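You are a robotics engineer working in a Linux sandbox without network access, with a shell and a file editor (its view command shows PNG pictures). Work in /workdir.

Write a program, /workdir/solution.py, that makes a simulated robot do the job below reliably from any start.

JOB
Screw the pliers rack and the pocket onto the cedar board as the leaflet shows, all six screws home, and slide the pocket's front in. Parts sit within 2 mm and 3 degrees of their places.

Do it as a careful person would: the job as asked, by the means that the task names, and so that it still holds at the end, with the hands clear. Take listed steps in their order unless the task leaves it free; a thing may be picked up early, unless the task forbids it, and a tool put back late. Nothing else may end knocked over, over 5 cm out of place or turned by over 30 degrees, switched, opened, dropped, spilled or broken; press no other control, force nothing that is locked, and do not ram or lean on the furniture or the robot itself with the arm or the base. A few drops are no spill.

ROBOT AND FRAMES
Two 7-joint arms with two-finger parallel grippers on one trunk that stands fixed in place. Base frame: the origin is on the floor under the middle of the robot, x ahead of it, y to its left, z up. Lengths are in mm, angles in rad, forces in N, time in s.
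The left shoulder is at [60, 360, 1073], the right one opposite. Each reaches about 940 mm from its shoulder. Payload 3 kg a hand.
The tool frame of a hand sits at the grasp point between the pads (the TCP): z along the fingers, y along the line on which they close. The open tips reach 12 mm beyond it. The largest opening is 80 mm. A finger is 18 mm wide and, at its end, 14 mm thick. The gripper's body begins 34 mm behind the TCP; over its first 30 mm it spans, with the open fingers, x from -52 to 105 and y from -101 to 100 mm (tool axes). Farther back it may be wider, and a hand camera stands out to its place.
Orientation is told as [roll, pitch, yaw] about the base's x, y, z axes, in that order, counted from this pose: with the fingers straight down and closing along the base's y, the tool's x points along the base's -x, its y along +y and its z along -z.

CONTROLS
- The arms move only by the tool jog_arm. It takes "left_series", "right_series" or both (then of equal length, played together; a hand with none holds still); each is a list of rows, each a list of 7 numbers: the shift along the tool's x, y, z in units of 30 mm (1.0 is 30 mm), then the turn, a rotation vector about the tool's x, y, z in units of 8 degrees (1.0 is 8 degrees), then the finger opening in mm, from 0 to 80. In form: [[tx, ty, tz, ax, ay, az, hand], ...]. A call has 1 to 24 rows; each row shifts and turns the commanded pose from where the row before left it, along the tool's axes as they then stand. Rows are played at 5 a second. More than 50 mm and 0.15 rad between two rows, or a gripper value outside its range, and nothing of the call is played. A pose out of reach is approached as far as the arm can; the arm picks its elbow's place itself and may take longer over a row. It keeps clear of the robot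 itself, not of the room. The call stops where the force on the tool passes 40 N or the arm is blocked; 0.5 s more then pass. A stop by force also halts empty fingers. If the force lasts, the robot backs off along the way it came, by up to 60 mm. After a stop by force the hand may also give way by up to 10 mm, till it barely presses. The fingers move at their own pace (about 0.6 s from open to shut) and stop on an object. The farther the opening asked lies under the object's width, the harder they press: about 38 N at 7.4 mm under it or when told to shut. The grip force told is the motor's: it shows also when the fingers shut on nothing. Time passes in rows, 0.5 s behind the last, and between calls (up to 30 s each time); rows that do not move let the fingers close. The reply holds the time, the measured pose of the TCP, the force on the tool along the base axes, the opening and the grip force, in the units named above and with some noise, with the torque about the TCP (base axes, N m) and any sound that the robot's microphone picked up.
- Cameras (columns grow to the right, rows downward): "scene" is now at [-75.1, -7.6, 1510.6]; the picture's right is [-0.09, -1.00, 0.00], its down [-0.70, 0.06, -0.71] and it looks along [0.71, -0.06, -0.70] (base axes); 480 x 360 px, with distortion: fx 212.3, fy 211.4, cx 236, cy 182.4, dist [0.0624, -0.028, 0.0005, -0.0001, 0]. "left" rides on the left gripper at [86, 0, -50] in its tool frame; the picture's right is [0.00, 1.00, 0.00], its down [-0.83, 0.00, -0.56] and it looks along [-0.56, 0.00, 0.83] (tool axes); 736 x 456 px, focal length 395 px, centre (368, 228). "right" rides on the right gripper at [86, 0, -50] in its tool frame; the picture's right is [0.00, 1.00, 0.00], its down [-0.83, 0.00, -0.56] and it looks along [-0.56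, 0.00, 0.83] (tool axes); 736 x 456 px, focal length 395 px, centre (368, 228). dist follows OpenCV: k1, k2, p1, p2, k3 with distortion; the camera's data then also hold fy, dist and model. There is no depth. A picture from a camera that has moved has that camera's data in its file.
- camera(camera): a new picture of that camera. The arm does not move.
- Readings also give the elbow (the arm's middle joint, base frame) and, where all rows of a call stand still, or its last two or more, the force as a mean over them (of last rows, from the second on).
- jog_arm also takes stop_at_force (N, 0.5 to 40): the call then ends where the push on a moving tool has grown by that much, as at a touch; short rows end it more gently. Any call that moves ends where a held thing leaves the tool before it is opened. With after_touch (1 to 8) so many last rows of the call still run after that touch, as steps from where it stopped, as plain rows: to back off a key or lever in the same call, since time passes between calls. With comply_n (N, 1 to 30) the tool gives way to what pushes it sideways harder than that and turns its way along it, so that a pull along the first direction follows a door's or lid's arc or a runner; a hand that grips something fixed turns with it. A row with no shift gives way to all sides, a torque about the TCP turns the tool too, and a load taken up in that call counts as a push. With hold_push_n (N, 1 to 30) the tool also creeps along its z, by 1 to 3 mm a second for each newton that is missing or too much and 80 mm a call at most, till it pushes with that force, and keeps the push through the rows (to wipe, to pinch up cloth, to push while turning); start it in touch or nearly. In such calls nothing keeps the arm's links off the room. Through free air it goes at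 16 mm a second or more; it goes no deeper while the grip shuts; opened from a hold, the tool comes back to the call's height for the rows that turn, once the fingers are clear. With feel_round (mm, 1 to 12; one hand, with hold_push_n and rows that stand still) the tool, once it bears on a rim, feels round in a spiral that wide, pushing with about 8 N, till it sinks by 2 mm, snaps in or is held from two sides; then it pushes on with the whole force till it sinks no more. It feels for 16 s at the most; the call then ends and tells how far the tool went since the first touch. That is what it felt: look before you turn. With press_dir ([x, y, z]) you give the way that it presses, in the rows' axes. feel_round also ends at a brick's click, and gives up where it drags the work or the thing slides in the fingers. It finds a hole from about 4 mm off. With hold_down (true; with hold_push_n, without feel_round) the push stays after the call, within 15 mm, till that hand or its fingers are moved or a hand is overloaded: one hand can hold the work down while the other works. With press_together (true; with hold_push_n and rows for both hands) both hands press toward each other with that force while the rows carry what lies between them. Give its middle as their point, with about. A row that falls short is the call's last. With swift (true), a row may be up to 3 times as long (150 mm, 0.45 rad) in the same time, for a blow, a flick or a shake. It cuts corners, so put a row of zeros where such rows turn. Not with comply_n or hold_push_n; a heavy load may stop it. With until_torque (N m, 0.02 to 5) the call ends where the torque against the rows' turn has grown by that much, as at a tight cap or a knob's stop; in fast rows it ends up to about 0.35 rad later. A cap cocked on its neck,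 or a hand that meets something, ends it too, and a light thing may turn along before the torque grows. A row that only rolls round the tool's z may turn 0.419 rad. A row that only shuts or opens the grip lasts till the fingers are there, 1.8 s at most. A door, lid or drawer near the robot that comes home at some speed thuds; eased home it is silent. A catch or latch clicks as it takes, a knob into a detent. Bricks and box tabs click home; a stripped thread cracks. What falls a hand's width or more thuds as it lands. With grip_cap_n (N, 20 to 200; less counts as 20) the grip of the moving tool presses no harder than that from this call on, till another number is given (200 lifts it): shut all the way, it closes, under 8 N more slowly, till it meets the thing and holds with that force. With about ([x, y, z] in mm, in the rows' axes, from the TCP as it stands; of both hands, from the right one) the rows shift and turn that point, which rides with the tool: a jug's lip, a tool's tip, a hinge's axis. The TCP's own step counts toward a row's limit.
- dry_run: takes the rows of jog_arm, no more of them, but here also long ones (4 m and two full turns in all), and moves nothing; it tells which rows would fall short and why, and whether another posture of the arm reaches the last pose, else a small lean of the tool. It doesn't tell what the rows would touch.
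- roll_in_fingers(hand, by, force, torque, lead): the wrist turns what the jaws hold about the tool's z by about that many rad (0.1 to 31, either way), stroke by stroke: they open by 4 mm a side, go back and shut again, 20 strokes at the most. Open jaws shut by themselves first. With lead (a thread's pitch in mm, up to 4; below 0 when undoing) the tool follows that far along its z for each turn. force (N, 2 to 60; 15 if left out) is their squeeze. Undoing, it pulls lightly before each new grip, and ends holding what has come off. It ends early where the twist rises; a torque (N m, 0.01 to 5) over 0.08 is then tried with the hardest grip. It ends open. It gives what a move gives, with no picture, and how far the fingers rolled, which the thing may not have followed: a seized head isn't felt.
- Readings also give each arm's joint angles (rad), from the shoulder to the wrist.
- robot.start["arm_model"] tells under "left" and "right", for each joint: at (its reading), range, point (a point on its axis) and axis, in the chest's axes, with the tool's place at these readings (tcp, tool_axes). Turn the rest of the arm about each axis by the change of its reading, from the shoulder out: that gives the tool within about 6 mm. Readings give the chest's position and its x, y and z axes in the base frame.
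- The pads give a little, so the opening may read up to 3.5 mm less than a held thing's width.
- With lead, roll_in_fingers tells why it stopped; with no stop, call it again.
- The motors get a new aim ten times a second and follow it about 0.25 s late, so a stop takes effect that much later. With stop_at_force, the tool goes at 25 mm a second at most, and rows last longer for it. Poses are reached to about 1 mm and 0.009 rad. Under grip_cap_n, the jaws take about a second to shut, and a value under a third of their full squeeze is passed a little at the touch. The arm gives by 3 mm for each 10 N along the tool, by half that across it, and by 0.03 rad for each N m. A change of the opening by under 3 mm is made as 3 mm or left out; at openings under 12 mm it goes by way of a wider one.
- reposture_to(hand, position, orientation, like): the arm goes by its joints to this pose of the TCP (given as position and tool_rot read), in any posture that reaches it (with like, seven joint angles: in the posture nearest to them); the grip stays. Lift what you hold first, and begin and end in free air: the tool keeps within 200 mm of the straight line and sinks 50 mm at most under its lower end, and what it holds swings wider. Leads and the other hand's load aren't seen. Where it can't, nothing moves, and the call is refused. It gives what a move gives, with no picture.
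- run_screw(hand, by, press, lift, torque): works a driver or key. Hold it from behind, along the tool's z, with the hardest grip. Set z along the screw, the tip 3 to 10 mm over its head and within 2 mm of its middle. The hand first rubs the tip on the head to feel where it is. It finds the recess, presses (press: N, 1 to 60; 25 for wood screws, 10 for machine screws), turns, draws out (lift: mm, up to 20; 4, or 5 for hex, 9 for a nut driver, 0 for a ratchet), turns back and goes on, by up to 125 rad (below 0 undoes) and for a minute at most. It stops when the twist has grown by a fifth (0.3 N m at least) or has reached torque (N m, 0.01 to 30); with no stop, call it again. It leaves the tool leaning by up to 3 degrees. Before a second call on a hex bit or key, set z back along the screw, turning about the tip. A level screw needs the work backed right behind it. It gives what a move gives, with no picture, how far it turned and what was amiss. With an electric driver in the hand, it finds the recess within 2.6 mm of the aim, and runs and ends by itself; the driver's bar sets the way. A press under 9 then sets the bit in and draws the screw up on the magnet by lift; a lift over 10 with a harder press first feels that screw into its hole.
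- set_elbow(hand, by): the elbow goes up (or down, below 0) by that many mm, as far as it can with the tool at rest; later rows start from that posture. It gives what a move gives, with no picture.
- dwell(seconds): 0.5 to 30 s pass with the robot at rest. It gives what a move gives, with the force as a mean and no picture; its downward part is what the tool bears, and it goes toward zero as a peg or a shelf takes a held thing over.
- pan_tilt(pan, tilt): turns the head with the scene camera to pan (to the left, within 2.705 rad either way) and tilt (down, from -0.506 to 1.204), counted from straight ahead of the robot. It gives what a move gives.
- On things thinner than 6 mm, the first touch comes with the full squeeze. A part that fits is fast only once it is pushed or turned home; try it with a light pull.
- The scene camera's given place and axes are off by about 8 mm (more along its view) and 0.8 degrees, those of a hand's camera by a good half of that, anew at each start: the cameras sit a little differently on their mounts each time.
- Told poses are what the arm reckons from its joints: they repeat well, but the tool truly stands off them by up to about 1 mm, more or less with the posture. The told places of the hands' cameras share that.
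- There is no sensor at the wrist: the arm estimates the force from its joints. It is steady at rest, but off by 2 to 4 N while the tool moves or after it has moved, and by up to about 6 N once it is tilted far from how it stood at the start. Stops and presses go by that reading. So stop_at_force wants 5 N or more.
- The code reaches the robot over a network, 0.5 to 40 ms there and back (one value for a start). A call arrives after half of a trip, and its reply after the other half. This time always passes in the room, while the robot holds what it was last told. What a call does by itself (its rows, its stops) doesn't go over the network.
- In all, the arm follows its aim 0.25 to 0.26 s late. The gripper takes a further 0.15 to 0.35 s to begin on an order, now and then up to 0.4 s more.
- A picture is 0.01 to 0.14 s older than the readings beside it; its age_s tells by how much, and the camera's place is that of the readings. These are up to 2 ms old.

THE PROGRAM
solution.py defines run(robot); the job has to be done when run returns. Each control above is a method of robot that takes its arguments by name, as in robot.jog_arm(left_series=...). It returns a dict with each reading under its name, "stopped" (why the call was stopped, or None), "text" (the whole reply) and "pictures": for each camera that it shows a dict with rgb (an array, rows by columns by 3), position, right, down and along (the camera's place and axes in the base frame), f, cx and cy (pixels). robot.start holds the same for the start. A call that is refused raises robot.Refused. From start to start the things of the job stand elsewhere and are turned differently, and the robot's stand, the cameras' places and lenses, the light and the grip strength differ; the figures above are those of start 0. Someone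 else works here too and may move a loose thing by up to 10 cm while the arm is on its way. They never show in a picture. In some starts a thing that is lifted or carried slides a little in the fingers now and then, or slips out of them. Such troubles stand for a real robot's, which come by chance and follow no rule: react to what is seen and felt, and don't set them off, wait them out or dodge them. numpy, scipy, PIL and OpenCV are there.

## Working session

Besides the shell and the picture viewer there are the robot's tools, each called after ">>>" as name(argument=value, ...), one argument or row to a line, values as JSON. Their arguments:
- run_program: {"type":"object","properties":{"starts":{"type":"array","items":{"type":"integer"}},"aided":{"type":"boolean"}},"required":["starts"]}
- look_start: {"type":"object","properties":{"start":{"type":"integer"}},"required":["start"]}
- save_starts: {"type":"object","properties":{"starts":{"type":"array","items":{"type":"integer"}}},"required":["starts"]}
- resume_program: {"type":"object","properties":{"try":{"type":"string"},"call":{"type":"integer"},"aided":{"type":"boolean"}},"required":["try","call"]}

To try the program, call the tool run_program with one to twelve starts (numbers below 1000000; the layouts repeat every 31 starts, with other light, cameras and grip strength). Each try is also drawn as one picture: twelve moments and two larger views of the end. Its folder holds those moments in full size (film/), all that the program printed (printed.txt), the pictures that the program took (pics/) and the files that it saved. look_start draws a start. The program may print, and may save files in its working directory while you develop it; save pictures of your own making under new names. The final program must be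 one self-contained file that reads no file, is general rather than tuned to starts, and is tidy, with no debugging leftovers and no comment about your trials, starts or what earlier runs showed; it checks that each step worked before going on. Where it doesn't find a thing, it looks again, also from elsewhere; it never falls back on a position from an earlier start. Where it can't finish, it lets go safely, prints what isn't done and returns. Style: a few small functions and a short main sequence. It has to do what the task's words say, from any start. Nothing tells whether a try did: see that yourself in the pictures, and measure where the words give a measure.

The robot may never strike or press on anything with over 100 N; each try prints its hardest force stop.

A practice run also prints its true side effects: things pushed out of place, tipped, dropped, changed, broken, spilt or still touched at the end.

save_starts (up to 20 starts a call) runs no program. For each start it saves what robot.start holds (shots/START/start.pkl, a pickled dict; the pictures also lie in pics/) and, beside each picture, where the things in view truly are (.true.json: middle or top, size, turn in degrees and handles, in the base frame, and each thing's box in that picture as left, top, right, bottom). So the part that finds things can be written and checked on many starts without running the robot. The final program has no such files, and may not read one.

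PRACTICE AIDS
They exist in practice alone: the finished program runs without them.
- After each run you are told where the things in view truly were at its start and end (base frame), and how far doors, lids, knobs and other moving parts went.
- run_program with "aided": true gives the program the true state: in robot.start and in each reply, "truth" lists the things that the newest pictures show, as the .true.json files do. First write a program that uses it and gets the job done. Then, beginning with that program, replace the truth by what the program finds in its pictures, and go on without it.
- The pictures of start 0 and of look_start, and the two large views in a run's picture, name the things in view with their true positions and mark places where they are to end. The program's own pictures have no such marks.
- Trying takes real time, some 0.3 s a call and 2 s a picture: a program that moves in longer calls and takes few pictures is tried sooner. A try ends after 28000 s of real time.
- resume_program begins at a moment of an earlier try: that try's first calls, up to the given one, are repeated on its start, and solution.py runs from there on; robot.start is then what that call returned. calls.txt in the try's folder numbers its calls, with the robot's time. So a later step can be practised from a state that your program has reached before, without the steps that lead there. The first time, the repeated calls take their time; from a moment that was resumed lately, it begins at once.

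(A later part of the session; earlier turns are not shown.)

```bash
cd /workdir/dev; cat p4.py
```

```text
# ---------------------------------------------------------------- handling the parts

def grips(shape, tilt):
    """Ways to hold a part: the tool's pose in the part's frame, and the width between the pads."""
    near = frame(-20 if tilt else 0, 0, 4 * tilt) @ hand_at((0, 0, 0), 0, tilt)
    if shape is FRONT:
        return [(frame(28, 0, 19.5, yaw) @ near, 10) for yaw in (QUARTER, -QUARTER)] + \
               [(hand_at((28, 0, 18), yaw, tilt), 65) for yaw in (0, np.pi)]
    return [(frame(0, 0, min(18, shape.size[2] + 1), yaw) @ near, shape.size[1]) for yaw in (0, np.pi)]


def finger_room(bench, part, hand, width):
    """The free room beside the part where the fingers of that hand pose go."""
    pads = apply(hand, [(x, side * width / 2, 6) for x in (-10, 0, 10) for side in (-1, 1)])
    higher = [thing for thing in bench.things if thing is not part and thing.top > hand[2, 3] - 13.5]
    return min(thing.distance(pads).min() for thing in higher)


def choose_grip(bench, part, goals=None):
    """The handiest upright grip for taking the part to one of the goals; with none, a leaning one will do."""
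    arm, options = bench.left, []
    for tilt in [0] if goals else np.arange(0, 0.56, 0.05):
        for (grip, width), goal in itertools.product(grips(part.shape, tilt), goals or [part.pose]):
            hands = [part.pose @ grip, goal @ grip]
            room = finger_room(bench, part, hands[0], width)
            if min(map(arm.slack, hands)) > 0 and room > 19:
                cost = 5 * tilt + sum(abs(arm.twist(hand)) for hand in hands) + (room < 24) + (width > 60)
                options.append((cost, grip, width, goal))
    return min(options, key=lambda option: option[0])[1:] if options else None


def check_hold(bench, arm, view):
    """Measures whether and how the part has slid in the fingers."""
    part = bench.held(arm)
    require(arm.holds(part), f'the {part.shape.name} has slipped out of the fingers')
    still = fit(view, part, 0, ('y',) if part.width > 10 else ('x',))[1]
    pose, match = fit(view, part, 6, ('x', 'z', 'pitch') if part.width > 10 else ('y', 'z', 'roll'), ANYHOW)
    log('hold', part.shape.name, desc(inv(part.pose) @ pose), round(still, 2), round(match, 2))
    require(max(still, match) > 0.4, f'the {part.shape.name} is not seen in the fingers')
    if match > still + 0.15:
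        part.put(pose, arm)


def grasp(bench, arm, part, grip, width):
    """Comes down on a part from just above, grips it and measures how it lies in the fingers."""
    hand = part.pose @ grip
    arm.settle(raised(hand, 25), [(20, 0, 0), (-20, 0, 0)], 0.8)
    arm.move(raised(hand, 6), pace=8)
    arm.move(hand, pace=2, stop_at_force=15)
    arm.set_grip(0)
    require(abs(arm.opening - width + 0.5) < 3, f'the fingers have not closed on the {part.shape.name}')
    pose, match = fit(arm.look(bench.things), part, 2.5)
    log('grasp', desc(inv(part.pose) @ pose), desc(inv(arm.pose @ inv(grip)) @ pose), round(match, 2))
    part.put(pose if match > 0.5 else arm.pose @ inv(grip), arm)
    part.width = width


def pick(bench, arm, part, grip, width):
    """Takes a part after a last look at it, and lifts it."""
    arm.grip = min(80.0, width + 2 * np.clip(finger_room(bench, part, part.pose @ grip, width) - 18, 3.5, 12))
    arm.travel(raised(part.pose @ grip, 45), CARRY)
    expect(arm.look(bench.things), part, 8)
    grasp(bench, arm, part, grip, width)
    arm.move(raised(arm.pose, 40), pace=10)
    require(arm.holds(part), f'the {part.shape.name} has slipped out of the fingers')


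def let_go(bench, arm, carrier=None):
    """Opens the fingers a little and lifts the hand off its part."""
    part = bench.held(arm)
    part.put(part.pose, carrier)
    arm.set_grip(min(80.0, part.width + 9))
    arm.move(raised(arm.pose, 50), pace=15)


def lower(bench, arm, goal):
    """Sets the held part down at goal with a light push; gives how far above it the part has stayed."""
    part = bench.held(arm)
    hand = goal @ inv(part.local)
    arm.move(raised(hand, 0.5), pace=2)
    arm.press(7)
    return arm.height - hand[2, 3]


def free_spot(bench, part, lane):
    """The nearest pose on the table where the held part lies clear of everything and is easy to take again."""
    arm, others = bench.left, [thing for thing in bench.things if thing.carrier is None] + list(lane)
    spots = [frame(x, y, TABLE, turn + yaw_of(part.pose) - yaw_of(arm.pose))
             for x in range(540, 860, 20) for y in range(-100, 700, 20)
             for turn in ((0, -0.8, -QUARTER) if part.shape is BAR else (0,))]
    for room in (36, 26, 20):
        for spot in sorted(spots, key=lambda spot: apart(spot, part.pose)[0]):
            parked = Thing(part.shape, spot)
            if (arm.slack(hand_at(parked.middle)) > 2 * room - 32 and arm.slack(spot @ inv(part.local)) > 8
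                    and bench.table.margin(parked.points).min() > room - 12
                    and all(parked.gap(other) > room for other in others)):
                return spot
    raise Setback(f'there is no free spot for the {part.shape.name}')


def put_down(bench, arm, lane=()):
    """Lays the held part on a free spot off the board's lane; the right hand lays the front back on the blocks."""
    part, carrier = bench.held(bench.use(arm)), None if arm is bench.left else bench.board
    spot = carrier.pose @ ON_BLOCKS if carrier else free_spot(bench, part, lane)
    log('put down', part.shape.name, desc(spot))
    arm.travel(raised(spot @ inv(part.local), 40), CARRY)
    check_hold(bench, arm, arm.look(bench.things))
    arm.move(raised(spot @ inv(part.local), 6), pace=10)
    require(abs(lower(bench, arm, spot)) < 6, f'the {part.shape.name} has not come down flat')
    let_go(bench, arm)
    part.put(spot, carrier)


def in_the_way(thing, lane, room):
    gaps = [thing.gap(passing) for passing in lane]
    return gaps[-1] < room or min(gaps) < min(room, gaps[0] - 2)


def way_out(bench, part):
    """The shortest shift that takes a part to where the fingers get at it."""
    start = part.pose
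    others = [thing for thing in bench.things if thing is not part and thing.top > start[2, 3] + 4]
    for length, angle in itertools.product((20, 35, 50, 70, 100), np.arange(16) * np.pi / 8):
        shift = -length * np.array([np.cos(angle), np.sin(angle), 0])
        lane = [Thing(part.shape, frame(*share * shift) @ start) for share in np.linspace(0, 1, 8)]
        if bench.table.margin(lane[-1].points).min() > 10 and not any(in_the_way(thing, lane, 8) for thing in others):
            part.put(frame(*0.75 * shift) @ start)
            free = choose_grip(bench, part)
            part.put(start)
            if free:
                return frame(*shift)
    raise Setback(f'the {part.shape.name} cannot be reached')


def slide_clear(bench, part):
    """Draws a part that is hemmed in or too far off into the open, with the fingertips pressed on it."""
    arm, shift = bench.use(bench.left), way_out(bench, part)
    point = apply(part.pose, (0, 0, part.shape.face)) + 15 * UP
    touches = [hand_at(point, arm.bearing(point), tilt) for tilt in np.arange(0, 0.66, 0.05)]
    touch = next((touch for touch in touches if min(arm.slack(touch), arm.slack(shift @ touch)) > 3), touches[-1])
    log('slide', desc(part.pose), desc(shift), desc(touch))
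    arm.grip = 0.0
    arm.travel(raised(touch, 20), CARRY)
    arm.move(touch, pace=5, stop_at_force=10)
    arm.press(7)
    arm.move(shift @ arm.pose, pace=6, hold_push_n=7, press_dir=(-arm.pose[2, :3]).tolist())
    arm.move(raised(arm.pose, 40))
    arm.grip = 80.0
    part.put(shift @ part.pose)
    expect(look_at(bench, part.middle, 230, arm.bearing(part.middle)), part, 14)


def park(bench, part, lane=()):
    if not choose_grip(bench, part):
        slide_clear(bench, part)
    choice = choose_grip(bench, part)
    require(choice, f'the {part.shape.name} cannot be reached')
    pick(bench, bench.use(bench.left), part, *choice[:2])
    put_down(bench, bench.left, lane)


def offset(part, place):
    """How far the part's corners lie from that pose: sideways, and up or down."""
    points = corners(part.shape.bounds)
    gaps = apply(part.pose, points) - apply(place, points)
    return norm(gaps[:, :2], axis=1).max(), np.abs(gaps[:, 2]).max()


def fetch(bench, shape, goal):
    """Takes the handiest loose part of that shape. Gives it, its grip, and the turn by which it may differ from goal."""
    parts = [part for part in bench.loose() if part.shape is shape]
    for part in parts:
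        if not part.known:
            inspect(bench, part)
    goals = [goal, goal @ frame(yaw=np.pi)] if shape is BAR else [goal]
    part = min(parts, key=lambda part: round(abs(wrap(yaw_of(part.pose) - yaw_of(goal))) / np.pi) * 1000
               + norm(part.middle - goal[:3, 3]))
    if not choose_grip(bench, part, goals):
        park(bench, part)
    choice = choose_grip(bench, part, goals)
    require(choice, f'the {shape.name} cannot be taken to its place')
    pick(bench, bench.use(bench.left), part, *choice[:2])
    return part, choice[0], inv(goal) @ choice[2]


def seat(bench, part, place):
    """Sets the held part on its place and lets go; gives how far it is then seen to lie from it."""
    arm, board = bench.left, bench.board
    goal = board.pose @ place
    arm.settle(raised(goal @ inv(part.local), 6), apply(part.local, corners(part.shape.bounds)[::2]), 0.35)
    proud = lower(bench, arm, goal)
    log('proud', round(proud, 2), offset(part, goal))
    if proud > 1.8 and part.shape in (SPACER, BLOCK):
        arm.press(10, feel_round=2.5)
        log('felt', offset(part, goal))
    let_go(bench, arm)
    view = arm.look(bench.things)
    expect(view, board)
    pose, match = fit(view, part, 6, fine=ANYHOW, start=board.pose @ place)
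    require(match > 0.45, f'the {part.shape.name} is not seen on the board')
    part.put(pose)
    log('mounted', part.shape.name, desc(inv(board.pose @ place) @ pose), np.round([*offset(part, board.pose @ place), match], 2))
    return offset(part, board.pose @ place)


def mount(bench, shape, place):
    """Sets a part on its place, which is told in the board's frame, and corrects it till it sits there."""
    arm, board = bench.left, bench.board
    part, grip, turn = fetch(bench, shape, board.pose @ place)
    place = place @ turn
    arm.travel(frame(-10, 30, 40) @ board.pose @ place @ inv(part.local), CARRY + 15)
    view = arm.look(bench.things)
    check_hold(bench, arm, view)
    expect(view, board)
    for allowed in (0.9, 1.1, 1.3, 1.5):
        aside, above = seat(bench, part, place)
        if aside < (4 if shape is FRONT else allowed) and above < 1.7:
            part.put(board.pose @ place, board)
            return
        grasp(bench, arm, part, grip, part.width)
        arm.move(raised(arm.pose, 8), pace=4)
    raise Setback(f'the {shape.name} does not sit in its place')


# ---------------------------------------------------------------- bringing the board within reach

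DRIVER_TILT, TIP_CARRY = 0.3, TABLE + 103


def board_slack(bench, pose):
    """How well both hands reach all their work on a board at that pose."""
    block = hand_at(apply(pose, (146, 0, 34)), yaw_of(pose) + QUARTER)
    screw = apply(pose, (-145, 20, TIP_CARRY + DRIVER_GRIP - TABLE))
    entry = hand_at(apply(pose, (106, 100, 45)), yaw_of(pose) + np.pi)
    right = bench.right
    return min(bench.left.slack(block), right.slack(hand_at(screw, right.bearing(screw), DRIVER_TILT)), right.slack(entry))


def lane_of(start, goal, bend):
    """The board on its way to goal; bend makes it go more sideways first."""
    turn, shift = wrap(yaw_of(goal) - yaw_of(start)), goal[:3, 3] - start[:3, 3]
    shares = np.linspace(0, 1, 11)
    return [Thing(BOARD, frame(*start[:3, 3] + shift * [t - bend * t * (1 - t), t + bend * t * (1 - t), 0],
                               yaw_of(start) + t * turn)) for t in shares]


def plan_lane(bench):
    """The board's way to where both hands reach it, past the stand and the tool block."""
    start, fixed = bench.board.pose, [bench.stand, bench.holder]
    goals = [frame(x, y, TABLE, np.radians(yaw)) for x in range(640, 720, 10) for y in range(-10, 90, 10)
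             for yaw in range(-102, -77, 4)]
    rated = [(min(board_slack(bench, goal), 18) - 0.03 * apart(start, goal)[0] - 5 * apart(start, goal)[1], goal)
             for goal in goals if board_slack(bench, goal) > 2
             and bench.table.margin(apply(goal, corners(BOARD.bounds))).min() > 0]
    for (_, goal), bend in itertools.product(sorted(rated, key=lambda rating: -rating[0]), (0, 0.5, 1)):
        lane = lane_of(start, goal, bend)
        if not any(in_the_way(thing, lane, 16) for thing in fixed):
            return lane
    raise Setback('there is no room for the board within reach of both hands')


def drag(bench, lane):
    """Draws the board along the lane with a fingertip of each hand pressed on it."""
    for tilt in np.arange(0, 0.5, 0.05):
        touches = [hand_at((x, -54, 31), QUARTER, tilt) for x in (-150, 112)]
        if all(arm.slack(raised(lane[0].pose @ touch, 20)) > 4 for arm, touch in zip(bench.arms, touches)):
            break
    for arm in bench.arms:
        arm.grip = 0.0
    for height, pace in [(150, 40), (20, 25), (2, 5)]:
        move_both(bench, [[raised(lane[0].pose @ touch, height)] for touch in touches], pace)
    move_both(bench, [[arm.pose] * 3 for arm in bench.arms], hold_push_n=10)
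    board, pressed = bench.board, [inv(lane[0].pose) @ arm.pose for arm in bench.arms]
    move_both(bench, [[step.pose @ touch for step in lane[1:]] for touch in pressed], 15, hold_push_n=10)
    board.put(lane[-1].pose)
    move_both(bench, [[raised(arm.pose, 120)] for arm in bench.arms])


def see_board(bench):
    board = bench.board
    expect(look_at(bench, board.middle, 330, yaw_of(board.pose) + QUARTER), board, 16)


def bring_board(bench):
    """Clears a lane and draws the board to where both hands reach all of it."""
    board = bench.board
    lane = plan_lane(bench)
    log('lane', desc(lane[0].pose), desc(lane[-1].pose), board_slack(bench, lane[-1].pose))
    for part in sorted(bench.loose(), key=lambda part: part.middle[0]):
        if in_the_way(part, lane, 26):
            park(bench, part, lane)
    see_board(bench)
    require(apart(board.pose, lane[0].pose)[0] < 8, 'the board has been moved')
    drag(bench, lane)
    see_board(bench)
    require(board_slack(bench, board.pose) > 0, 'the board has not come within reach')
```

```bash
cd /workdir/dev; cat p5.py; cat m2.py dbg.py build.sh go.sh lk.py
```

```text
# ---------------------------------------------------------------- the driver and the screws

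SCREW, BIT_DEPTH = 32.0, 3.0
NUDGES = [(0, 0), (0, 0), (-1.7, 0), (1.7, 0), (0, 1.7), (0, -1.7), (-2, 2), (2, -2), (-2, -2), (2, 2)]


def with_tip(bench, point, yaw=None):
    """The right hand's pose that has the driver upright with its tip at that point."""
    arm = bench.right
    return frame(*point, arm.bearing(point) if yaw is None else yaw) @ inv(bench.held(arm).local)


def tip_height(bench):
    return bench.held(bench.right).pose[2, 3]


def carry_tip(bench, point, yaw=None):
    bench.right.travel(with_tip(bench, point, yaw), TIP_CARRY + DRIVER_GRIP)


def lift_tip(bench, height=TIP_CARRY):
    bench.right.move(raised(bench.right.pose, height - tip_height(bench)), pace=12)


def driver_seen(view, driver):
    """The pose that the view suggests for the held driver, which can slide and pivot between the pads."""
    pose = fit(view, driver, 4, ('y', 'roll'), start=driver.pose @ inv(driver.bias))[0]
    pose, match = fit(view, driver, 7, ('z', 'pitch'), ('y', 'z', 'pitch', 'roll'), pose)
    require(match > 0.6 and view.arm.holds(driver), 'the driver is not seen in the fingers')
    return pose


def check_driver(bench, view):
    driver = bench.held(bench.right)
    pose = driver_seen(view, driver) @ driver.bias
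    log('driver', desc(inv(driver.pose) @ pose), 'tip in tool', (inv(view.tool) @ pose)[:3, 3].round(2).tolist())
    driver.put(pose, bench.right)


def look_past_driver(bench, target, side, height=TIP_CARRY):
    """A view that has target beside the held driver, to its right (side 1) or left (-1)."""
    arm = bench.use(bench.right)
    pose = with_tip(bench, (*target[:2], height))
    camera = pose @ arm.mount
    ray = camera[:3, :3] @ (-0.42 * side, -0.33, 1)
    seen = camera[:3, 3] + ray * (target[2] - camera[2, 3]) / ray[2]
    arm.travel(frame(*(target - seen)) @ pose, TIP_CARRY + DRIVER_GRIP)
    view = arm.look(bench.things)
    check_driver(bench, view)
    return view


def aim_tip(bench, point, yaw=None):
    """Brings the tip to a point just over its work."""
    pose, tip = with_tip(bench, point, yaw), bench.held(bench.right).local[:3, 3]
    bench.right.travel(raised(pose, 6), TIP_CARRY + DRIVER_GRIP)
    bench.right.settle(pose, [tip], 0.4)


def driver_home(holder):
    """The driver's pose in the left hole of the tool block."""
    return holder.pose @ frame(yaw=0 if holder.pose[1, 0] < 0 else np.pi) @ frame(-42, 0, 6, QUARTER)


def porch(holder):
    """A point for the tip in front of the driver's hole, from where the way in is free."""
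    return apply(driver_home(holder), (-120, 0, TIP_CARRY - TABLE - 6))


def take_driver(bench):
    arm, holder = bench.use(bench.right), bench.holder
    arm.grip = 80.0
    arm.travel(arm.sight(holder.middle + 35 * UP, 390, yaw_of(driver_home(holder))), TABLE + 280)
    view = arm.look(bench.things)
    expect(view, holder, 12)
    driver = Thing(DRIVER, driver_home(holder))
    for tilt in np.arange(DRIVER_TILT, 0.66, 0.03):
        grip = hand_at((0, 0, DRIVER_GRIP), 0, tilt)
        if arm.slack(raised(driver.pose @ grip, 80)) > 2:
            break
    arm.travel(raised(driver.pose @ grip, 55), TABLE + 270)
    pose, match = fit(arm.look(bench.things), driver, 6, ('x', 'y'))
    log('driver in holder', tilt, desc(inv(driver.pose) @ pose), match)
    require(match > 0.5, 'the driver is not seen in the tool block')
    arm.settle(raised(pose @ grip, 8), [(0, 0, 0)], 0.6)
    arm.move(pose @ grip, pace=3)
    arm.set_grip(0)
    require(abs(arm.opening - 42) < 3, 'the fingers have not closed on the driver')
    view = arm.look(bench.things)
    driver.put(pose, arm)
    driver.width, driver.bias = 42, np.eye(4)
    seen = driver_seen(view, driver)
    ray = apply(inv(seen), view.camera[:3, 3])
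    driver.bias = frame(*ray * (pose - seen)[2, 3] / ray[2])
    log('bias', desc(driver.bias), desc(inv(pose) @ seen @ driver.bias))
    driver.put(seen @ driver.bias, arm)
    bench.things.append(driver)
    lift_tip(bench, TABLE + 84)
    arm.move(with_tip(bench, porch(holder), yaw_of(pose)))


def return_driver(bench):
    arm, holder, driver = bench.use(bench.right), bench.holder, bench.held(bench.right)
    view = look_past_driver(bench, apply(driver_home(holder), (0, 0, 64)), 1, TIP_CARRY + 20)
    expect(view, holder, 8)
    home = driver_home(holder)
    carry_tip(bench, porch(holder), yaw_of(home))
    over = with_tip(bench, home[:3, 3] + 68 * UP, yaw_of(home))
    arm.move(raised(over, 10))
    arm.settle(over, [driver.local[:3, 3]], 0.4)
    arm.move(raised(over, -14), pace=2, stop_at_force=10)
    arm.move(raised(over, -65), pace=5, stop_at_force=15)
    arm.press(6)
    log('returned', tip_height(bench) - home[2, 3])
    require(tip_height(bench) < home[2, 3] + 5, 'the driver has not gone into its hole')
    arm.set_grip(80)
    bench.things.remove(driver)
    arm.move(raised(arm.pose, 60), pace=15)
    arm.travel(arm.rest, TABLE + 270)


def screw_heads(bench):
    """Looks at the stand; gives the heads of the screws in it, the nearest first."""
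    view = look_past_driver(bench, bench.stand.middle, 1)
    expect(view, bench.stand, 10)
    places = [bench.stand.pose @ frame(x, y, 37) for x in (-30, 0, 30) for y in (-15, 15)]
    log('heads', [[round(float(view.likeness(grid(place, 2.4, 0.8), t).mean()), 2) for t in (STEEL, TAN)] for place in places])
    heads = [place[:3, 3] for place in places
             if (view.likeness(grid(place, 2.4, 0.8), STEEL) - 0.3 * view.likeness(grid(place, 2.4, 0.8), TAN)).mean() > 0.1]
    return sorted(heads, key=lambda head: head[0] - head[1])


def set_bit(bench, head):
    """Presses the bit on a head till it turns and drops in, allowing for the arm's giving way forward."""
    arm, driver = bench.right, bench.held(bench.right)
    aim_tip(bench, head + 3 * UP)
    log('   aimed', np.round(apply(inv(driver.pose), head), 1))
    as_held, level = inv(driver.local), raised(driver.pose, head[2] - tip_height(bench))
    arm.move(level @ as_held, level @ frame(-2.3, 0, -4.5) @ as_held, pace=1.3)
    log('   pressed', np.round(apply(inv(driver.pose), head), 1))
    if tip_height(bench) > head[2] - 1.6:
        arm.move(*[driver.pose @ frame(1.5 * np.cos(a), 1.5 * np.sin(a), -0.1 * a) @ as_held for a in range(8)])
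        log('   circled', np.round(apply(inv(driver.pose), head), 1))


def take_screw(bench):
    """Draws a screw from the stand on the magnetic bit, unless one is out already that is not yet home."""
    left = 6 - sum(len(part.screwed) for part in bench.things)
    for nudge in NUDGES:
        heads = screw_heads(bench)
        if len(heads) < left:
            return
        set_bit(bench, heads[0] + (*nudge, 0))
        lift_tip(bench)
    raise Setback('no screw comes with the bit')


def thread_screw(bench, mouth):
    """Lowers the screw on the bit through the part's hole, feeling for it."""
    arm = bench.right
    for nudge in 0.6 * np.array(NUDGES[1:]):
        aim_tip(bench, mouth + (*nudge, SCREW - BIT_DEPTH + 2))
        for _ in range(2):
            arm.probe(raised(arm.pose, mouth[2] - 2 - tip_height(bench)), pace=1.5, stop_at_force=7)
            log('   rests', np.round(bench.held(arm).pose[:3, 3] - bench.mouth, 1))
            if tip_height(bench) < mouth[2] + SCREW / 2:
                return
    raise Setback('the screw does not go into its hole')


def drive_to(bench, level, force):
    """Presses the driver, which makes it run, till its tip is down at that level or sinks no more."""
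    for _ in range(12):
        before = tip_height(bench)
        require(not bench.right.press(force, 6), 'the driver has been stopped')
        log('   driving', force, np.round(bench.held(bench.right).pose[:3, 3] - bench.mouth, 1), 0)
        require(before - tip_height(bench) < 2.5 + force / 4, 'the bit has slipped off the screw')
        if tip_height(bench) < level or before - tip_height(bench) < 0.25:
            break
    return tip_height(bench) < level


def start_screw(bench, level):
    """Turns the screw lightly till it has bitten, feeling round for the pilot hole if it does not."""
    for _ in range(4):
        if drive_to(bench, level, 13):
            return
        bench.right.press(10, feel_round=3)
        log('   felt', np.round(bench.held(bench.right).pose[:3, 3] - bench.mouth, 1))
    raise Setback('the screw has not found its pilot hole')


def check_place(bench, view, part, place):
    """Makes sure that a part which has no screw yet still lies on its place."""
    part.put(part.pose)
    expect(view, part, 5)
    log('place', desc(inv(bench.board.pose @ place) @ part.pose))
    require(apart(part.pose, bench.board.pose @ place)[0] < 2.2, f'the {part.shape.name} has left its place')
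    part.put(part.pose, bench.board)


def look_at_hole(bench, place, hole):
    """A view of a part's hole, the hole's mouth, and how far a screw stands out of it (None if there is none)."""
    top = apply(place, (hole, 0, bench.part_at(place).shape.size[2]))
    view = look_past_driver(bench, apply(bench.board.pose, top), -1)
    expect(view, bench.board)
    mouth = bench.mouth = apply(bench.board.pose, top)
    return view, mouth, head_over(view, mouth)


def drive_screw(bench, place, hole):
    """Screws down the part at that place on the board through its hole at that x."""
    part = bench.part_at(place)
    if not bench.held(bench.use(bench.right)):
        take_driver(bench)
    take_screw(bench)
    view, mouth, proud = look_at_hole(bench, place, hole)
    if proud is not None:
        set_bit(bench, mouth + (proud - 1) * UP)
    else:
        if not part.screwed:
            check_place(bench, view, part, place)
        thread_screw(bench, mouth)
    home = mouth[2] - BIT_DEPTH
    start_screw(bench, home + SCREW - part.shape.size[2] - 5)
    drive_to(bench, home + 4, 19)
    drive_to(bench, home - 5, 29)
    sunk = tip_height(bench) < home + 2
    log('screwed', np.round([tip_height(bench) - home], 2))
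    lift_tip(bench)
    view, mouth, proud = look_at_hole(bench, place, hole)
    require(sunk and proud is not None and proud < 4, 'the screw is not home')
    part.screwed.append(hole)
    confirm(view, part, 2)
    log('local', desc(part.local))


# ---------------------------------------------------------------- the pocket's front

ON_BLOCKS, IN_GROOVES, HOME = frame(106, -10, 36, QUARTER), frame(106, 47, 26, QUARTER), frame(106, 5, 26, QUARTER)


def in_grooves(bench, gap=0.0):
    """The front's pose in line with the grooves, as the blocks have come to stand, that far from home."""
    turn = np.mean([wrap(2 * yaw_of(block.local) - np.pi) / 2 for block in bench.all(BLOCK)])
    return bench.board.pose @ frame(106, 0, 26, QUARTER + turn) @ frame(5 + gap)


def gap_seen(bench, held_as):
    """How far the front is from home. The board slides easily, so this takes a new look at it."""
    arm, board = bench.right, bench.board
    front = Thing(FRONT, arm.pose @ held_as)
    view = arm.look([front if thing.shape is FRONT else thing for thing in bench.things])
    pose, match = fit(view, board, 12)
    require(match > 0.45, 'the board is not seen under the front')
    log('board', desc(inv(board.pose) @ pose), round(match, 2))
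    board.put(pose)
    log('advance', desc(inv(in_grooves(bench)) @ front.pose))
    return (inv(in_grooves(bench)) @ front.pose)[0, 3]


def advance(bench, held_as, gap):
    """Moves the front on toward that gap; gives the gap reached."""
    bench.right.probe(in_grooves(bench, gap) @ inv(held_as), pace=3, stop_at_force=12)
    return gap_seen(bench, held_as)


def way_in(bench):
    """The front's poses on its way in: one corner first, then against that groove's wall for the other to follow."""
    poses = []
    for step, gap in enumerate(np.linspace(62, 46, 22)):
        aside, yaw = np.interp(gap, [53.5, 55.5], [1.2, -2]), np.interp(gap, [46, 51], [0, 0.1])
        poses.append(in_grooves(bench, gap) @ frame(-33, aside, 0.8 * np.sin(step) * (gap > 49), yaw) @ frame(33))
    return poses


def enter_front(bench):
    """The right hand takes the front off the blocks, which tells it their height, and sets it into their grooves."""
    arm, front, (grip, width) = bench.use(bench.right), bench.part_at(ON_BLOCKS), grips(FRONT, 0)[0]
    arm.travel(raised(front.pose @ grip, 45), CARRY)
    expect(arm.look(bench.things), bench.board)
    pick(bench, arm, front, grip, width)
    arm.move(raised(in_grooves(bench, 66) @ inv(front.local), 25))
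    for lift in (0, -0.8, 0.8, -1.5, 1.5):
        check_hold(bench, arm, arm.look(bench.things))
        hands = [raised(pose @ inv(front.local), lift) for pose in way_in(bench)]
        arm.settle(hands[0], apply(front.local, corners(FRONT.solids[0])[::2]), 0.6)
        try:
            arm.probe(*hands, stop_at_force=12)
            if gap_seen(bench, front.local) < 51 and advance(bench, front.local, 40) < 46:
                let_go(bench, arm)
                return front.put(bench.board.pose @ IN_GROOVES, bench.board)
        finally:
            if bench.held(arm):
                arm.move(in_grooves(bench, 68) @ inv(front.local), pace=4)
    raise Setback('the front does not go into the grooves')


def push_front(bench):
    """Pushes the front home with one pad, which leaves it free to find its way in the grooves."""
    arm, front = bench.use(bench.right), bench.part_at(IN_GROOVES)
    pushed_as, gap, arm.grip = inv(frame(-35) @ grips(FRONT, 0)[0][0]), 46, 80.0
    arm.travel(raised(in_grooves(bench, 54) @ inv(pushed_as), 30), CARRY)
    arm.move(in_grooves(bench, 54) @ inv(pushed_as), pace=5, stop_at_force=10)
    for _ in range(7):
        goal = max(gap - 16, -2.5)
        gap = advance(bench, pushed_as, goal)
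        if goal < -2 and gap < 1.5:
            break
    arm.move(in_grooves(bench, gap + 4) @ inv(pushed_as), pace=3)
    arm.move(raised(arm.pose, 50), pace=15)
    pose, match = fit(arm.look(bench.things), front, 4, fine=ANYHOW, start=in_grooves(bench))
    log('front in', desc(inv(in_grooves(bench)) @ pose), match)
    short, aside, above = np.abs((inv(in_grooves(bench)) @ pose)[:3, 3])
    require(match > 0.5 and short < 1.5 and max(aside, above) < 3.5, 'the front is not home')
    front.put(bench.board.pose @ HOME, bench.board)


# ---------------------------------------------------------------- the job

LEAFLET = [('left spacer', SPACER, frame(-145, 0, 16, QUARTER), [20]),
           ('right spacer', SPACER, frame(-5, 0, 16, QUARTER), [20]),
           ('bar', BAR, frame(-75, -20, 36), [-70, 70]),
           ('left block', BLOCK, frame(66, 0, 16, QUARTER), [0]),
           ('right block', BLOCK, frame(146, 0, 16, -QUARTER), [0])]


def open_steps(bench):
    """What is left of the leaflet, in its order: what is to be done, the function and its arguments."""
    steps = []
    for name, shape, place, holes in LEAFLET:
        part = bench.part_at(place)
        if not part:
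            steps.append((f'place the {name}', mount, (shape, place)))
        steps += [(f'drive a screw of the {name}', drive_screw, (place, hole))
                  for hole in holes if not (part and hole in part.screwed)]
    if bench.all(DRIVER):
        steps.append(('put the driver back', return_driver, ()))
    for name, step, arguments, done_at in [('fetch the front', mount, (FRONT, ON_BLOCKS), (ON_BLOCKS, IN_GROOVES, HOME)),
                                           ('set the front into the grooves', enter_front, (), (IN_GROOVES, HOME)),
                                           ('push the front home', push_front, (), (HOME,))]:
        if not bench.part_at(*done_at):
            steps.append((name, step, arguments))
    return steps


def lift_hands(bench):
    """Brings both hands up off the work, and notes what has slipped out of them."""
    for arm in bench.arms:
        thing = bench.held(arm)
        if thing and not arm.holds(thing):
            thing.lose()
            thing = None
        if thing is None and arm.grip < 80:
            arm.set_grip(min(80.0, arm.opening + 10))
        low = TABLE + 84 + DRIVER_GRIP if thing and thing.shape is DRIVER else TABLE + 130
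        arm.probe(raised(arm.pose, max(0 if thing else 50, low - arm.height)), pace=15)


def get_ready(bench):
    """Takes stock of the table, lays down any held part and brings the board within reach."""
    lift_hands(bench)
    require(not any(thing.shape is DRIVER for thing in bench.lost()), 'the driver has been dropped')
    survey(bench)
    for arm in bench.arms[::-1]:
        if not arm.calibrated:
            calibrate(bench, arm)
        if bench.held(arm) and bench.held(arm).shape is not DRIVER:
            put_down(bench, arm)
    if board_slack(bench, bench.board.pose) < (-5 if bench.part_at(LEAFLET[0][2]) else 3):
        if bench.all(DRIVER):
            return_driver(bench)
        bring_board(bench)


def clear_hands(bench):
    """Lets go of what is still held, and takes both hands away."""
    lift_hands(bench)
    for arm in bench.arms:
        if bench.held(arm):
            return_driver(bench) if bench.held(arm).shape is DRIVER else put_down(bench, arm)
    for arm in bench.arms:
        bench.use(arm)


def attempt(bench, name, step, arguments=()):
    log('=== STEP', name)
    try:
        step(bench, *arguments)
    except (Setback, bench.robot.Refused) as setback:
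        print(f'Trying to {name}: {setback}.')
        return False
    return True


def run(robot):
    import traceback
    bench = load_state(robot, f'/workdir/runs/{RESUME[0]}/state_{RESUME[1]}.pkl') if RESUME else Bench(Spy(robot))
    ready, setbacks = bool(RESUME) and bench.ready, 0
    try:
        for _ in range(STEPS):
            if setbacks >= BUDGET or not open_steps(bench): break
            bench.ready = ready; save_state(bench)
            ready = attempt(bench, *open_steps(bench)[0]) if ready else attempt(bench, 'get ready', get_ready)
            setbacks += not ready
        bench.ready = ready; save_state(bench)
        if STEPS == 999: attempt(bench, 'clear the hands', clear_hands)
        for name, _, _ in open_steps(bench)[:1]:
            print('Not done:', name)
    except Exception as e:
        print('CRASH', traceback.format_exc()[-600:])


import pickle as _pickle, time as _time, builtins as _bi
def log(*a):
    with open('trace.txt', 'a') as f: _bi.print(*a, file=f)
def print(*a):
    log('PRINT', *a); _bi.print(*a, flush=True)
def desc(T):
    return np.round(T[:3,3],1).tolist()+np.degrees(Rotation.from_matrix(T[:3,:3]).as_euler('xyz'))[::-1].round(2).tolist()
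def robot_keys(r): return [k for k in r if k.startswith(('left_','right_','chest','head','time'))]
class Spy:
    def __init__(s, robot, n=0):
        s._r, s.n, s.start, s.Refused = robot, n, robot.start, robot.Refused
    def __getattr__(s, name):
        f = getattr(s._r, name)
        def g(**kw):
            r = f(**kw); s.n += 1
            sides = [k[:-7] for k in kw if k.endswith('_series')] or [kw[k] for k in ('hand',) if k in kw]
            o = {k: (len(v) if k.endswith('_series') else np.round(v,2).tolist() if isinstance(v,list) else v) for k, v in kw.items()}
            line = f'  #{s.n} {name} {o} t={r.get("time")}'
            for d in sides:
                line += f' | {r[d+"_position"]} {r[d+"_tool_rot"]} F{r[d+"_wrist_force"]} T{r[d+"_torque"]} o{r[d+"_opening"]} g{r[d+"_finger_force"]} J{np.round(r[d+"_joint angles"],1).tolist()}'
            extra = [l for l in r['text'].split('\n') if l.split(':')[0] not in robot_keys(r) and name != 'camera']
            log(line.replace('_series',''), *extra)
            return r
        return g
def save_state(bench):
    robot = bench.robot; n = robot.n
    def th(t): return (t.shape.name, None if t.local is NOWHERE else t.local, None if t.carrier is None else (t.carrier.side if isinstance(t.carrier, Arm) else bench.things.index(t.carrier)), {k:v for k,v in vars(t).items() if k not in ('shape','local','carrier')})
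    _pickle.dump(dict(n=n, things=[th(t) for t in bench.things], table=vars(bench.table), arms=[{k: v for k, v in vars(a).items() if k != 'robot'} for a in bench.arms],
        extra={k:v for k,v in vars(bench).items() if k not in ('robot','things','table','arms','left','right','board','holder','stand','outlooks')}), open(f'state_{n}.pkl', 'wb'))
    log(f'STATE {n}')
def load_state(robot, path):
    d = _pickle.load(open(path, 'rb')); bench = Bench.__new__(Bench)
    bench.robot = Spy(robot, d['n']) if robot else None; bench.arms = []
    for a in d['arms']:
        arm = Arm.__new__(Arm); arm.squeeze=35; arm.joints=arm.easy_joints=[0,-0.1,0,2.2,0,1,0]; vars(arm).update(a); arm.robot = bench.robot; bench.arms.append(arm)
        if robot and arm.side+'_position' in robot.start: arm.note(robot.start)
    bench.left, bench.right = bench.arms; bench.outlooks = itertools.cycle(OUTLOOKS)
    bench.table = Table(); vars(bench.table).update(d['table']); vars(bench).update(d['extra'])
    shapes = {s.name: s for s in globals().values() if isinstance(s, Shape)}
    bench.things = [Thing(shapes[n], NOWHERE if l is None else l) for n, l, c, e in d['things']]
    bench.board, bench.holder, bench.stand = bench.things[:3]
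    for t, (n, l, c, e) in zip(bench.things, d['things']):
        t.carrier = None if c is None else getattr(bench, c) if isinstance(c, str) else bench.things[c]; vars(t).update(e); t.screwed=t.screwed or []
    return bench
def _tints(self, points):
    logs = np.log((self.sample(self.project(points)) + 6) / self.arm.table_colour)
    return np.dstack([-np.diff(logs), logs[..., 0]])
View.tints = _tints
#!/bin/bash
# build.sh MAIN : development build with logging
cd /workdir; cat dev/p1.py dev/p2.py dev/p3.py dev/p4.py dev/p5.py dev/dbg.py $1 > solution.py 2>/dev/null; python3 -m py_compile solution.py
#!/bin/bash
# go.sh BUDGET [RUN(025_0) CALL [STEPS]]
cd /workdir; dev/build.sh dev/m2.py
if [ -n "$2" ]; then R=$(basename runs/${2/_/_start}); echo "RESUME=('$R',$3)" >> solution.py; ls runs/$R/state_$3.pkl; else echo "RESUME=None" >> solution.py; fi
echo "BUDGET=$1; STEPS=${4:-999}" >> solution.py
python3 -m pyflakes solution.py 2>/dev/null
from t_drv import *
import re
def cams(run):
    """all camera calls: (file, side, call no, following log lines, opening)"""
    R=f'/workdir/runs/{run}/'; L=open(R+'trace.txt').read().split('\n')
    fs=sorted((f for f in glob.glob(R+'pics/*.png') if '/000_' not in f),key=lambda f:int(f.split('/')[-1].split('_')[0])); out=[]; op={'left':80,'right':80}; k=0
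    for i,l in enumerate(L):
        m=re.match(r"  #(\d+) camera \{'camera': '(\w+)'",l)
        if m:
            fol=list(itertools.takewhile(lambda x:not x.startswith('  #'),L[i+1:i+30])); out.append((fs[k],m[2],int(m[1]),fol,op[m[2]])); k+=1
        elif l.startswith('  #'):
            sides=re.findall(r"'(left|right)':",l); os_=re.findall(r' o([\d.]+) g',l)
            for s,o in zip(sides,os_): op[s]=float(o)
    return out
def state(run,n,after=False):
    R=f'/workdir/runs/{run}/'; sts=sorted(int(re.search(r'state_(\d+)',f)[1]) for f in glob.glob(R+'state_*.pkl'))
    return load_state(None,R+f'state_{min(s for s in sts if s>=n) if after else max(s for s in sts if s<n)}.pkl')
def pose_in(l):
    x=eval(re.search(r'\[.*?\]',l)[0]); return frame(*x[:3],np.radians(x[3]))
if __name__=='__main__':
    run=sys.argv[1].replace('_','_start'); ns=[int(a) for a in sys.argv[2:]]; ims=[]
    for f,s,n,fol,o in cams(run):
        if n in ns: ims.append(loadpic(f)['rgb']); print(n,f[-14:],fol[:2])
    mont(ims,'/workdir/pics/m.png',cols=2)
```

```bash
cd /workdir/dev; cat t_drv.py tv.py; grep -n "confirm pliers bar" ../runs/036_start137/trace.txt | head -30; python3 sum.py 036_137 | head -60
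```

```text
from tv import *
def log(*a): pass
def rv(b,side,f,opening=80):
    a=getattr(b,side); p=loadpic(f); a.pose=a.camera_shift@told_tool(p); a.opening=opening; return View(p,a,b.things)
if __name__=='__main__':
  b=load_state(None,'/workdir/runs/017_start26/state_3.pkl')
  V=[rv(b,'right',f'/workdir/runs/017_start26/pics/{n}_right.png',o) for n,o in [('098',80),('100',80),('107',42),('110',42)]]
  H=b.one(HOLDER); confirm(V[0],H,10); print(desc(H.pose)); D=H.pose@IN_HOLDER
  grasp=frame(*eval(sys.argv[1]))@DOWN
  Ds=[D,D,V[2].tool@inv(grasp)@D,V[3].tool@inv(grasp)@D]
  print('tip in tool',(inv(grasp)@D)[:3,3])
  ims=[]
  for v,d in zip(V,Ds):
    eye=apply(inv(d),v.camera[:3,3]); print('eye',eye.round(1))
    # profile along the plane x=-21 and y=0
    for y in (0,10):
        z=np.arange(-150,260,.1); P=apply(d,np.c_[-21+0*z,y+0*z,z]); c=v.sample(v.project(P)[None])[0]; g=norm(np.gradient(c,axis=0),axis=1)/norm(np.gradient(v.project(P),axis=0),axis=1)
        g=cv2.GaussianBlur(g[None],(0,0),4)[0]
        pk=[i for i in range(1,len(z)-1) if g[i]>g[i-1] and g[i]>=g[i+1] and g[i]>12 and 0<v.project(P[i])[1]<455]
        print('  y',y,[(round(z[i],1),int(g[i])) for i in pk])
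    for z0 in (130,160,190):
        y=np.arange(-30,30,.05); P=apply(d,np.c_[-16.5+0*y,y,z0+0*y]); c=v.sample(v.project(P)[None])[0]; g=cv2.GaussianBlur(norm(np.gradient(c,axis=0),axis=1)[None],(0,0),4)[0]
        print('  z',z0,y[:400][g[:400].argmax()].round(2),y[-400:][g[-400:].argmax()].round(2))
    u=v.project(apply(d,[-21,0,80])).astype(int); im=draw(v,[Thing(DRIVER,d)],4); x0=u[0]*4-300; ims.append(im[max(0,min(u[1]*4-450,1824-800)):][:800,x0:x0+600])
  mont(ims[:3],'/workdir/pics/m.png',cols=3)
import sys; sys.path.insert(0,'/workdir/dev')
import json,time,pickle,glob
for _p in ['p1','p2','p3','p4','p5','dbg']: exec(compile(open(f'/workdir/dev/{_p}.py').read(),f'/workdir/dev/{_p}.py','exec'))
from mont import mont
def loadpic(f):
    p={k:(np.array(v) if isinstance(v,list) else v) for k,v in json.load(open(f[:-4]+'.json')).items()}
    p['rgb']=cv2.imread(f)[...,::-1].copy(); return p
class FA: pass
def mk(p,x=[0]*6,opening=80,things=(),tc=None):
    x=np.array(x,float); a=FA(); a.mount=nominal_mount()@frame(*x[:3],*x[3:6]/200); a.pose=told_tool(p); a.opening=opening
    a.table_colour=table_colour(p) if tc is None else tc
    return View(p,a,things)
def draw(v,items,s=1,crop=None):
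    im=cv2.resize(v.image.clip(0,255).astype(np.uint8),None,fx=s,fy=s,interpolation=cv2.INTER_CUBIC)
    for t in items:
        P=t.points; P=P[v.shows(P,t,t.pose)]
        for u in v.project(P): cv2.circle(im,tuple(((u+.5)*s*16-8).astype(int)),8,(0,255,255),-1,cv2.LINE_AA,4)
    if crop: im=im[crop[1]*s:crop[3]*s,crop[0]*s:crop[2]*s]
    return im
print=_bi.print
51:confirm pliers bar [620.4, -38.9, 740.0, -118.24] [3.56 0.   0.39 0.62]
73:confirm pliers bar [620.1, -39.0, 740.0, 61.77] [4.06 0.   0.39 0.64]
95:confirm pliers bar [623.0, -33.3, 740.0, -118.25] [9.74 0.   0.39 0.66]
116:confirm pliers bar [620.0, -38.6, 740.0, 61.76] [8.67 0.   0.39 0.61]
139:confirm pliers bar [620.0, -38.4, 740.0, -118.22] [4.77 0.   0.39 0.64]
161:confirm pliers bar [620.2, -39.0, 740.0, -118.24] [4.02 0.   0.39 0.62]
183:confirm pliers bar [620.1, -38.3, 740.0, -118.25] [5.48 0.   0.39 0.63]
##### 036_start137
0 get ready: !!the pliers bar is not where it was seen.
36 get ready: !!the pliers bar is not where it was seen.
45 get ready: !!the pliers bar is not where it was seen.
54 get ready: !!the pliers bar is not where it was seen.
63 get ready: !!the pliers bar is not where it was seen.
72 get ready: !!the pliers bar is not where it was seen.
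81 get ready: !!the pliers bar is not where it was seen.
90 clear hands: !!place the left spacer
```

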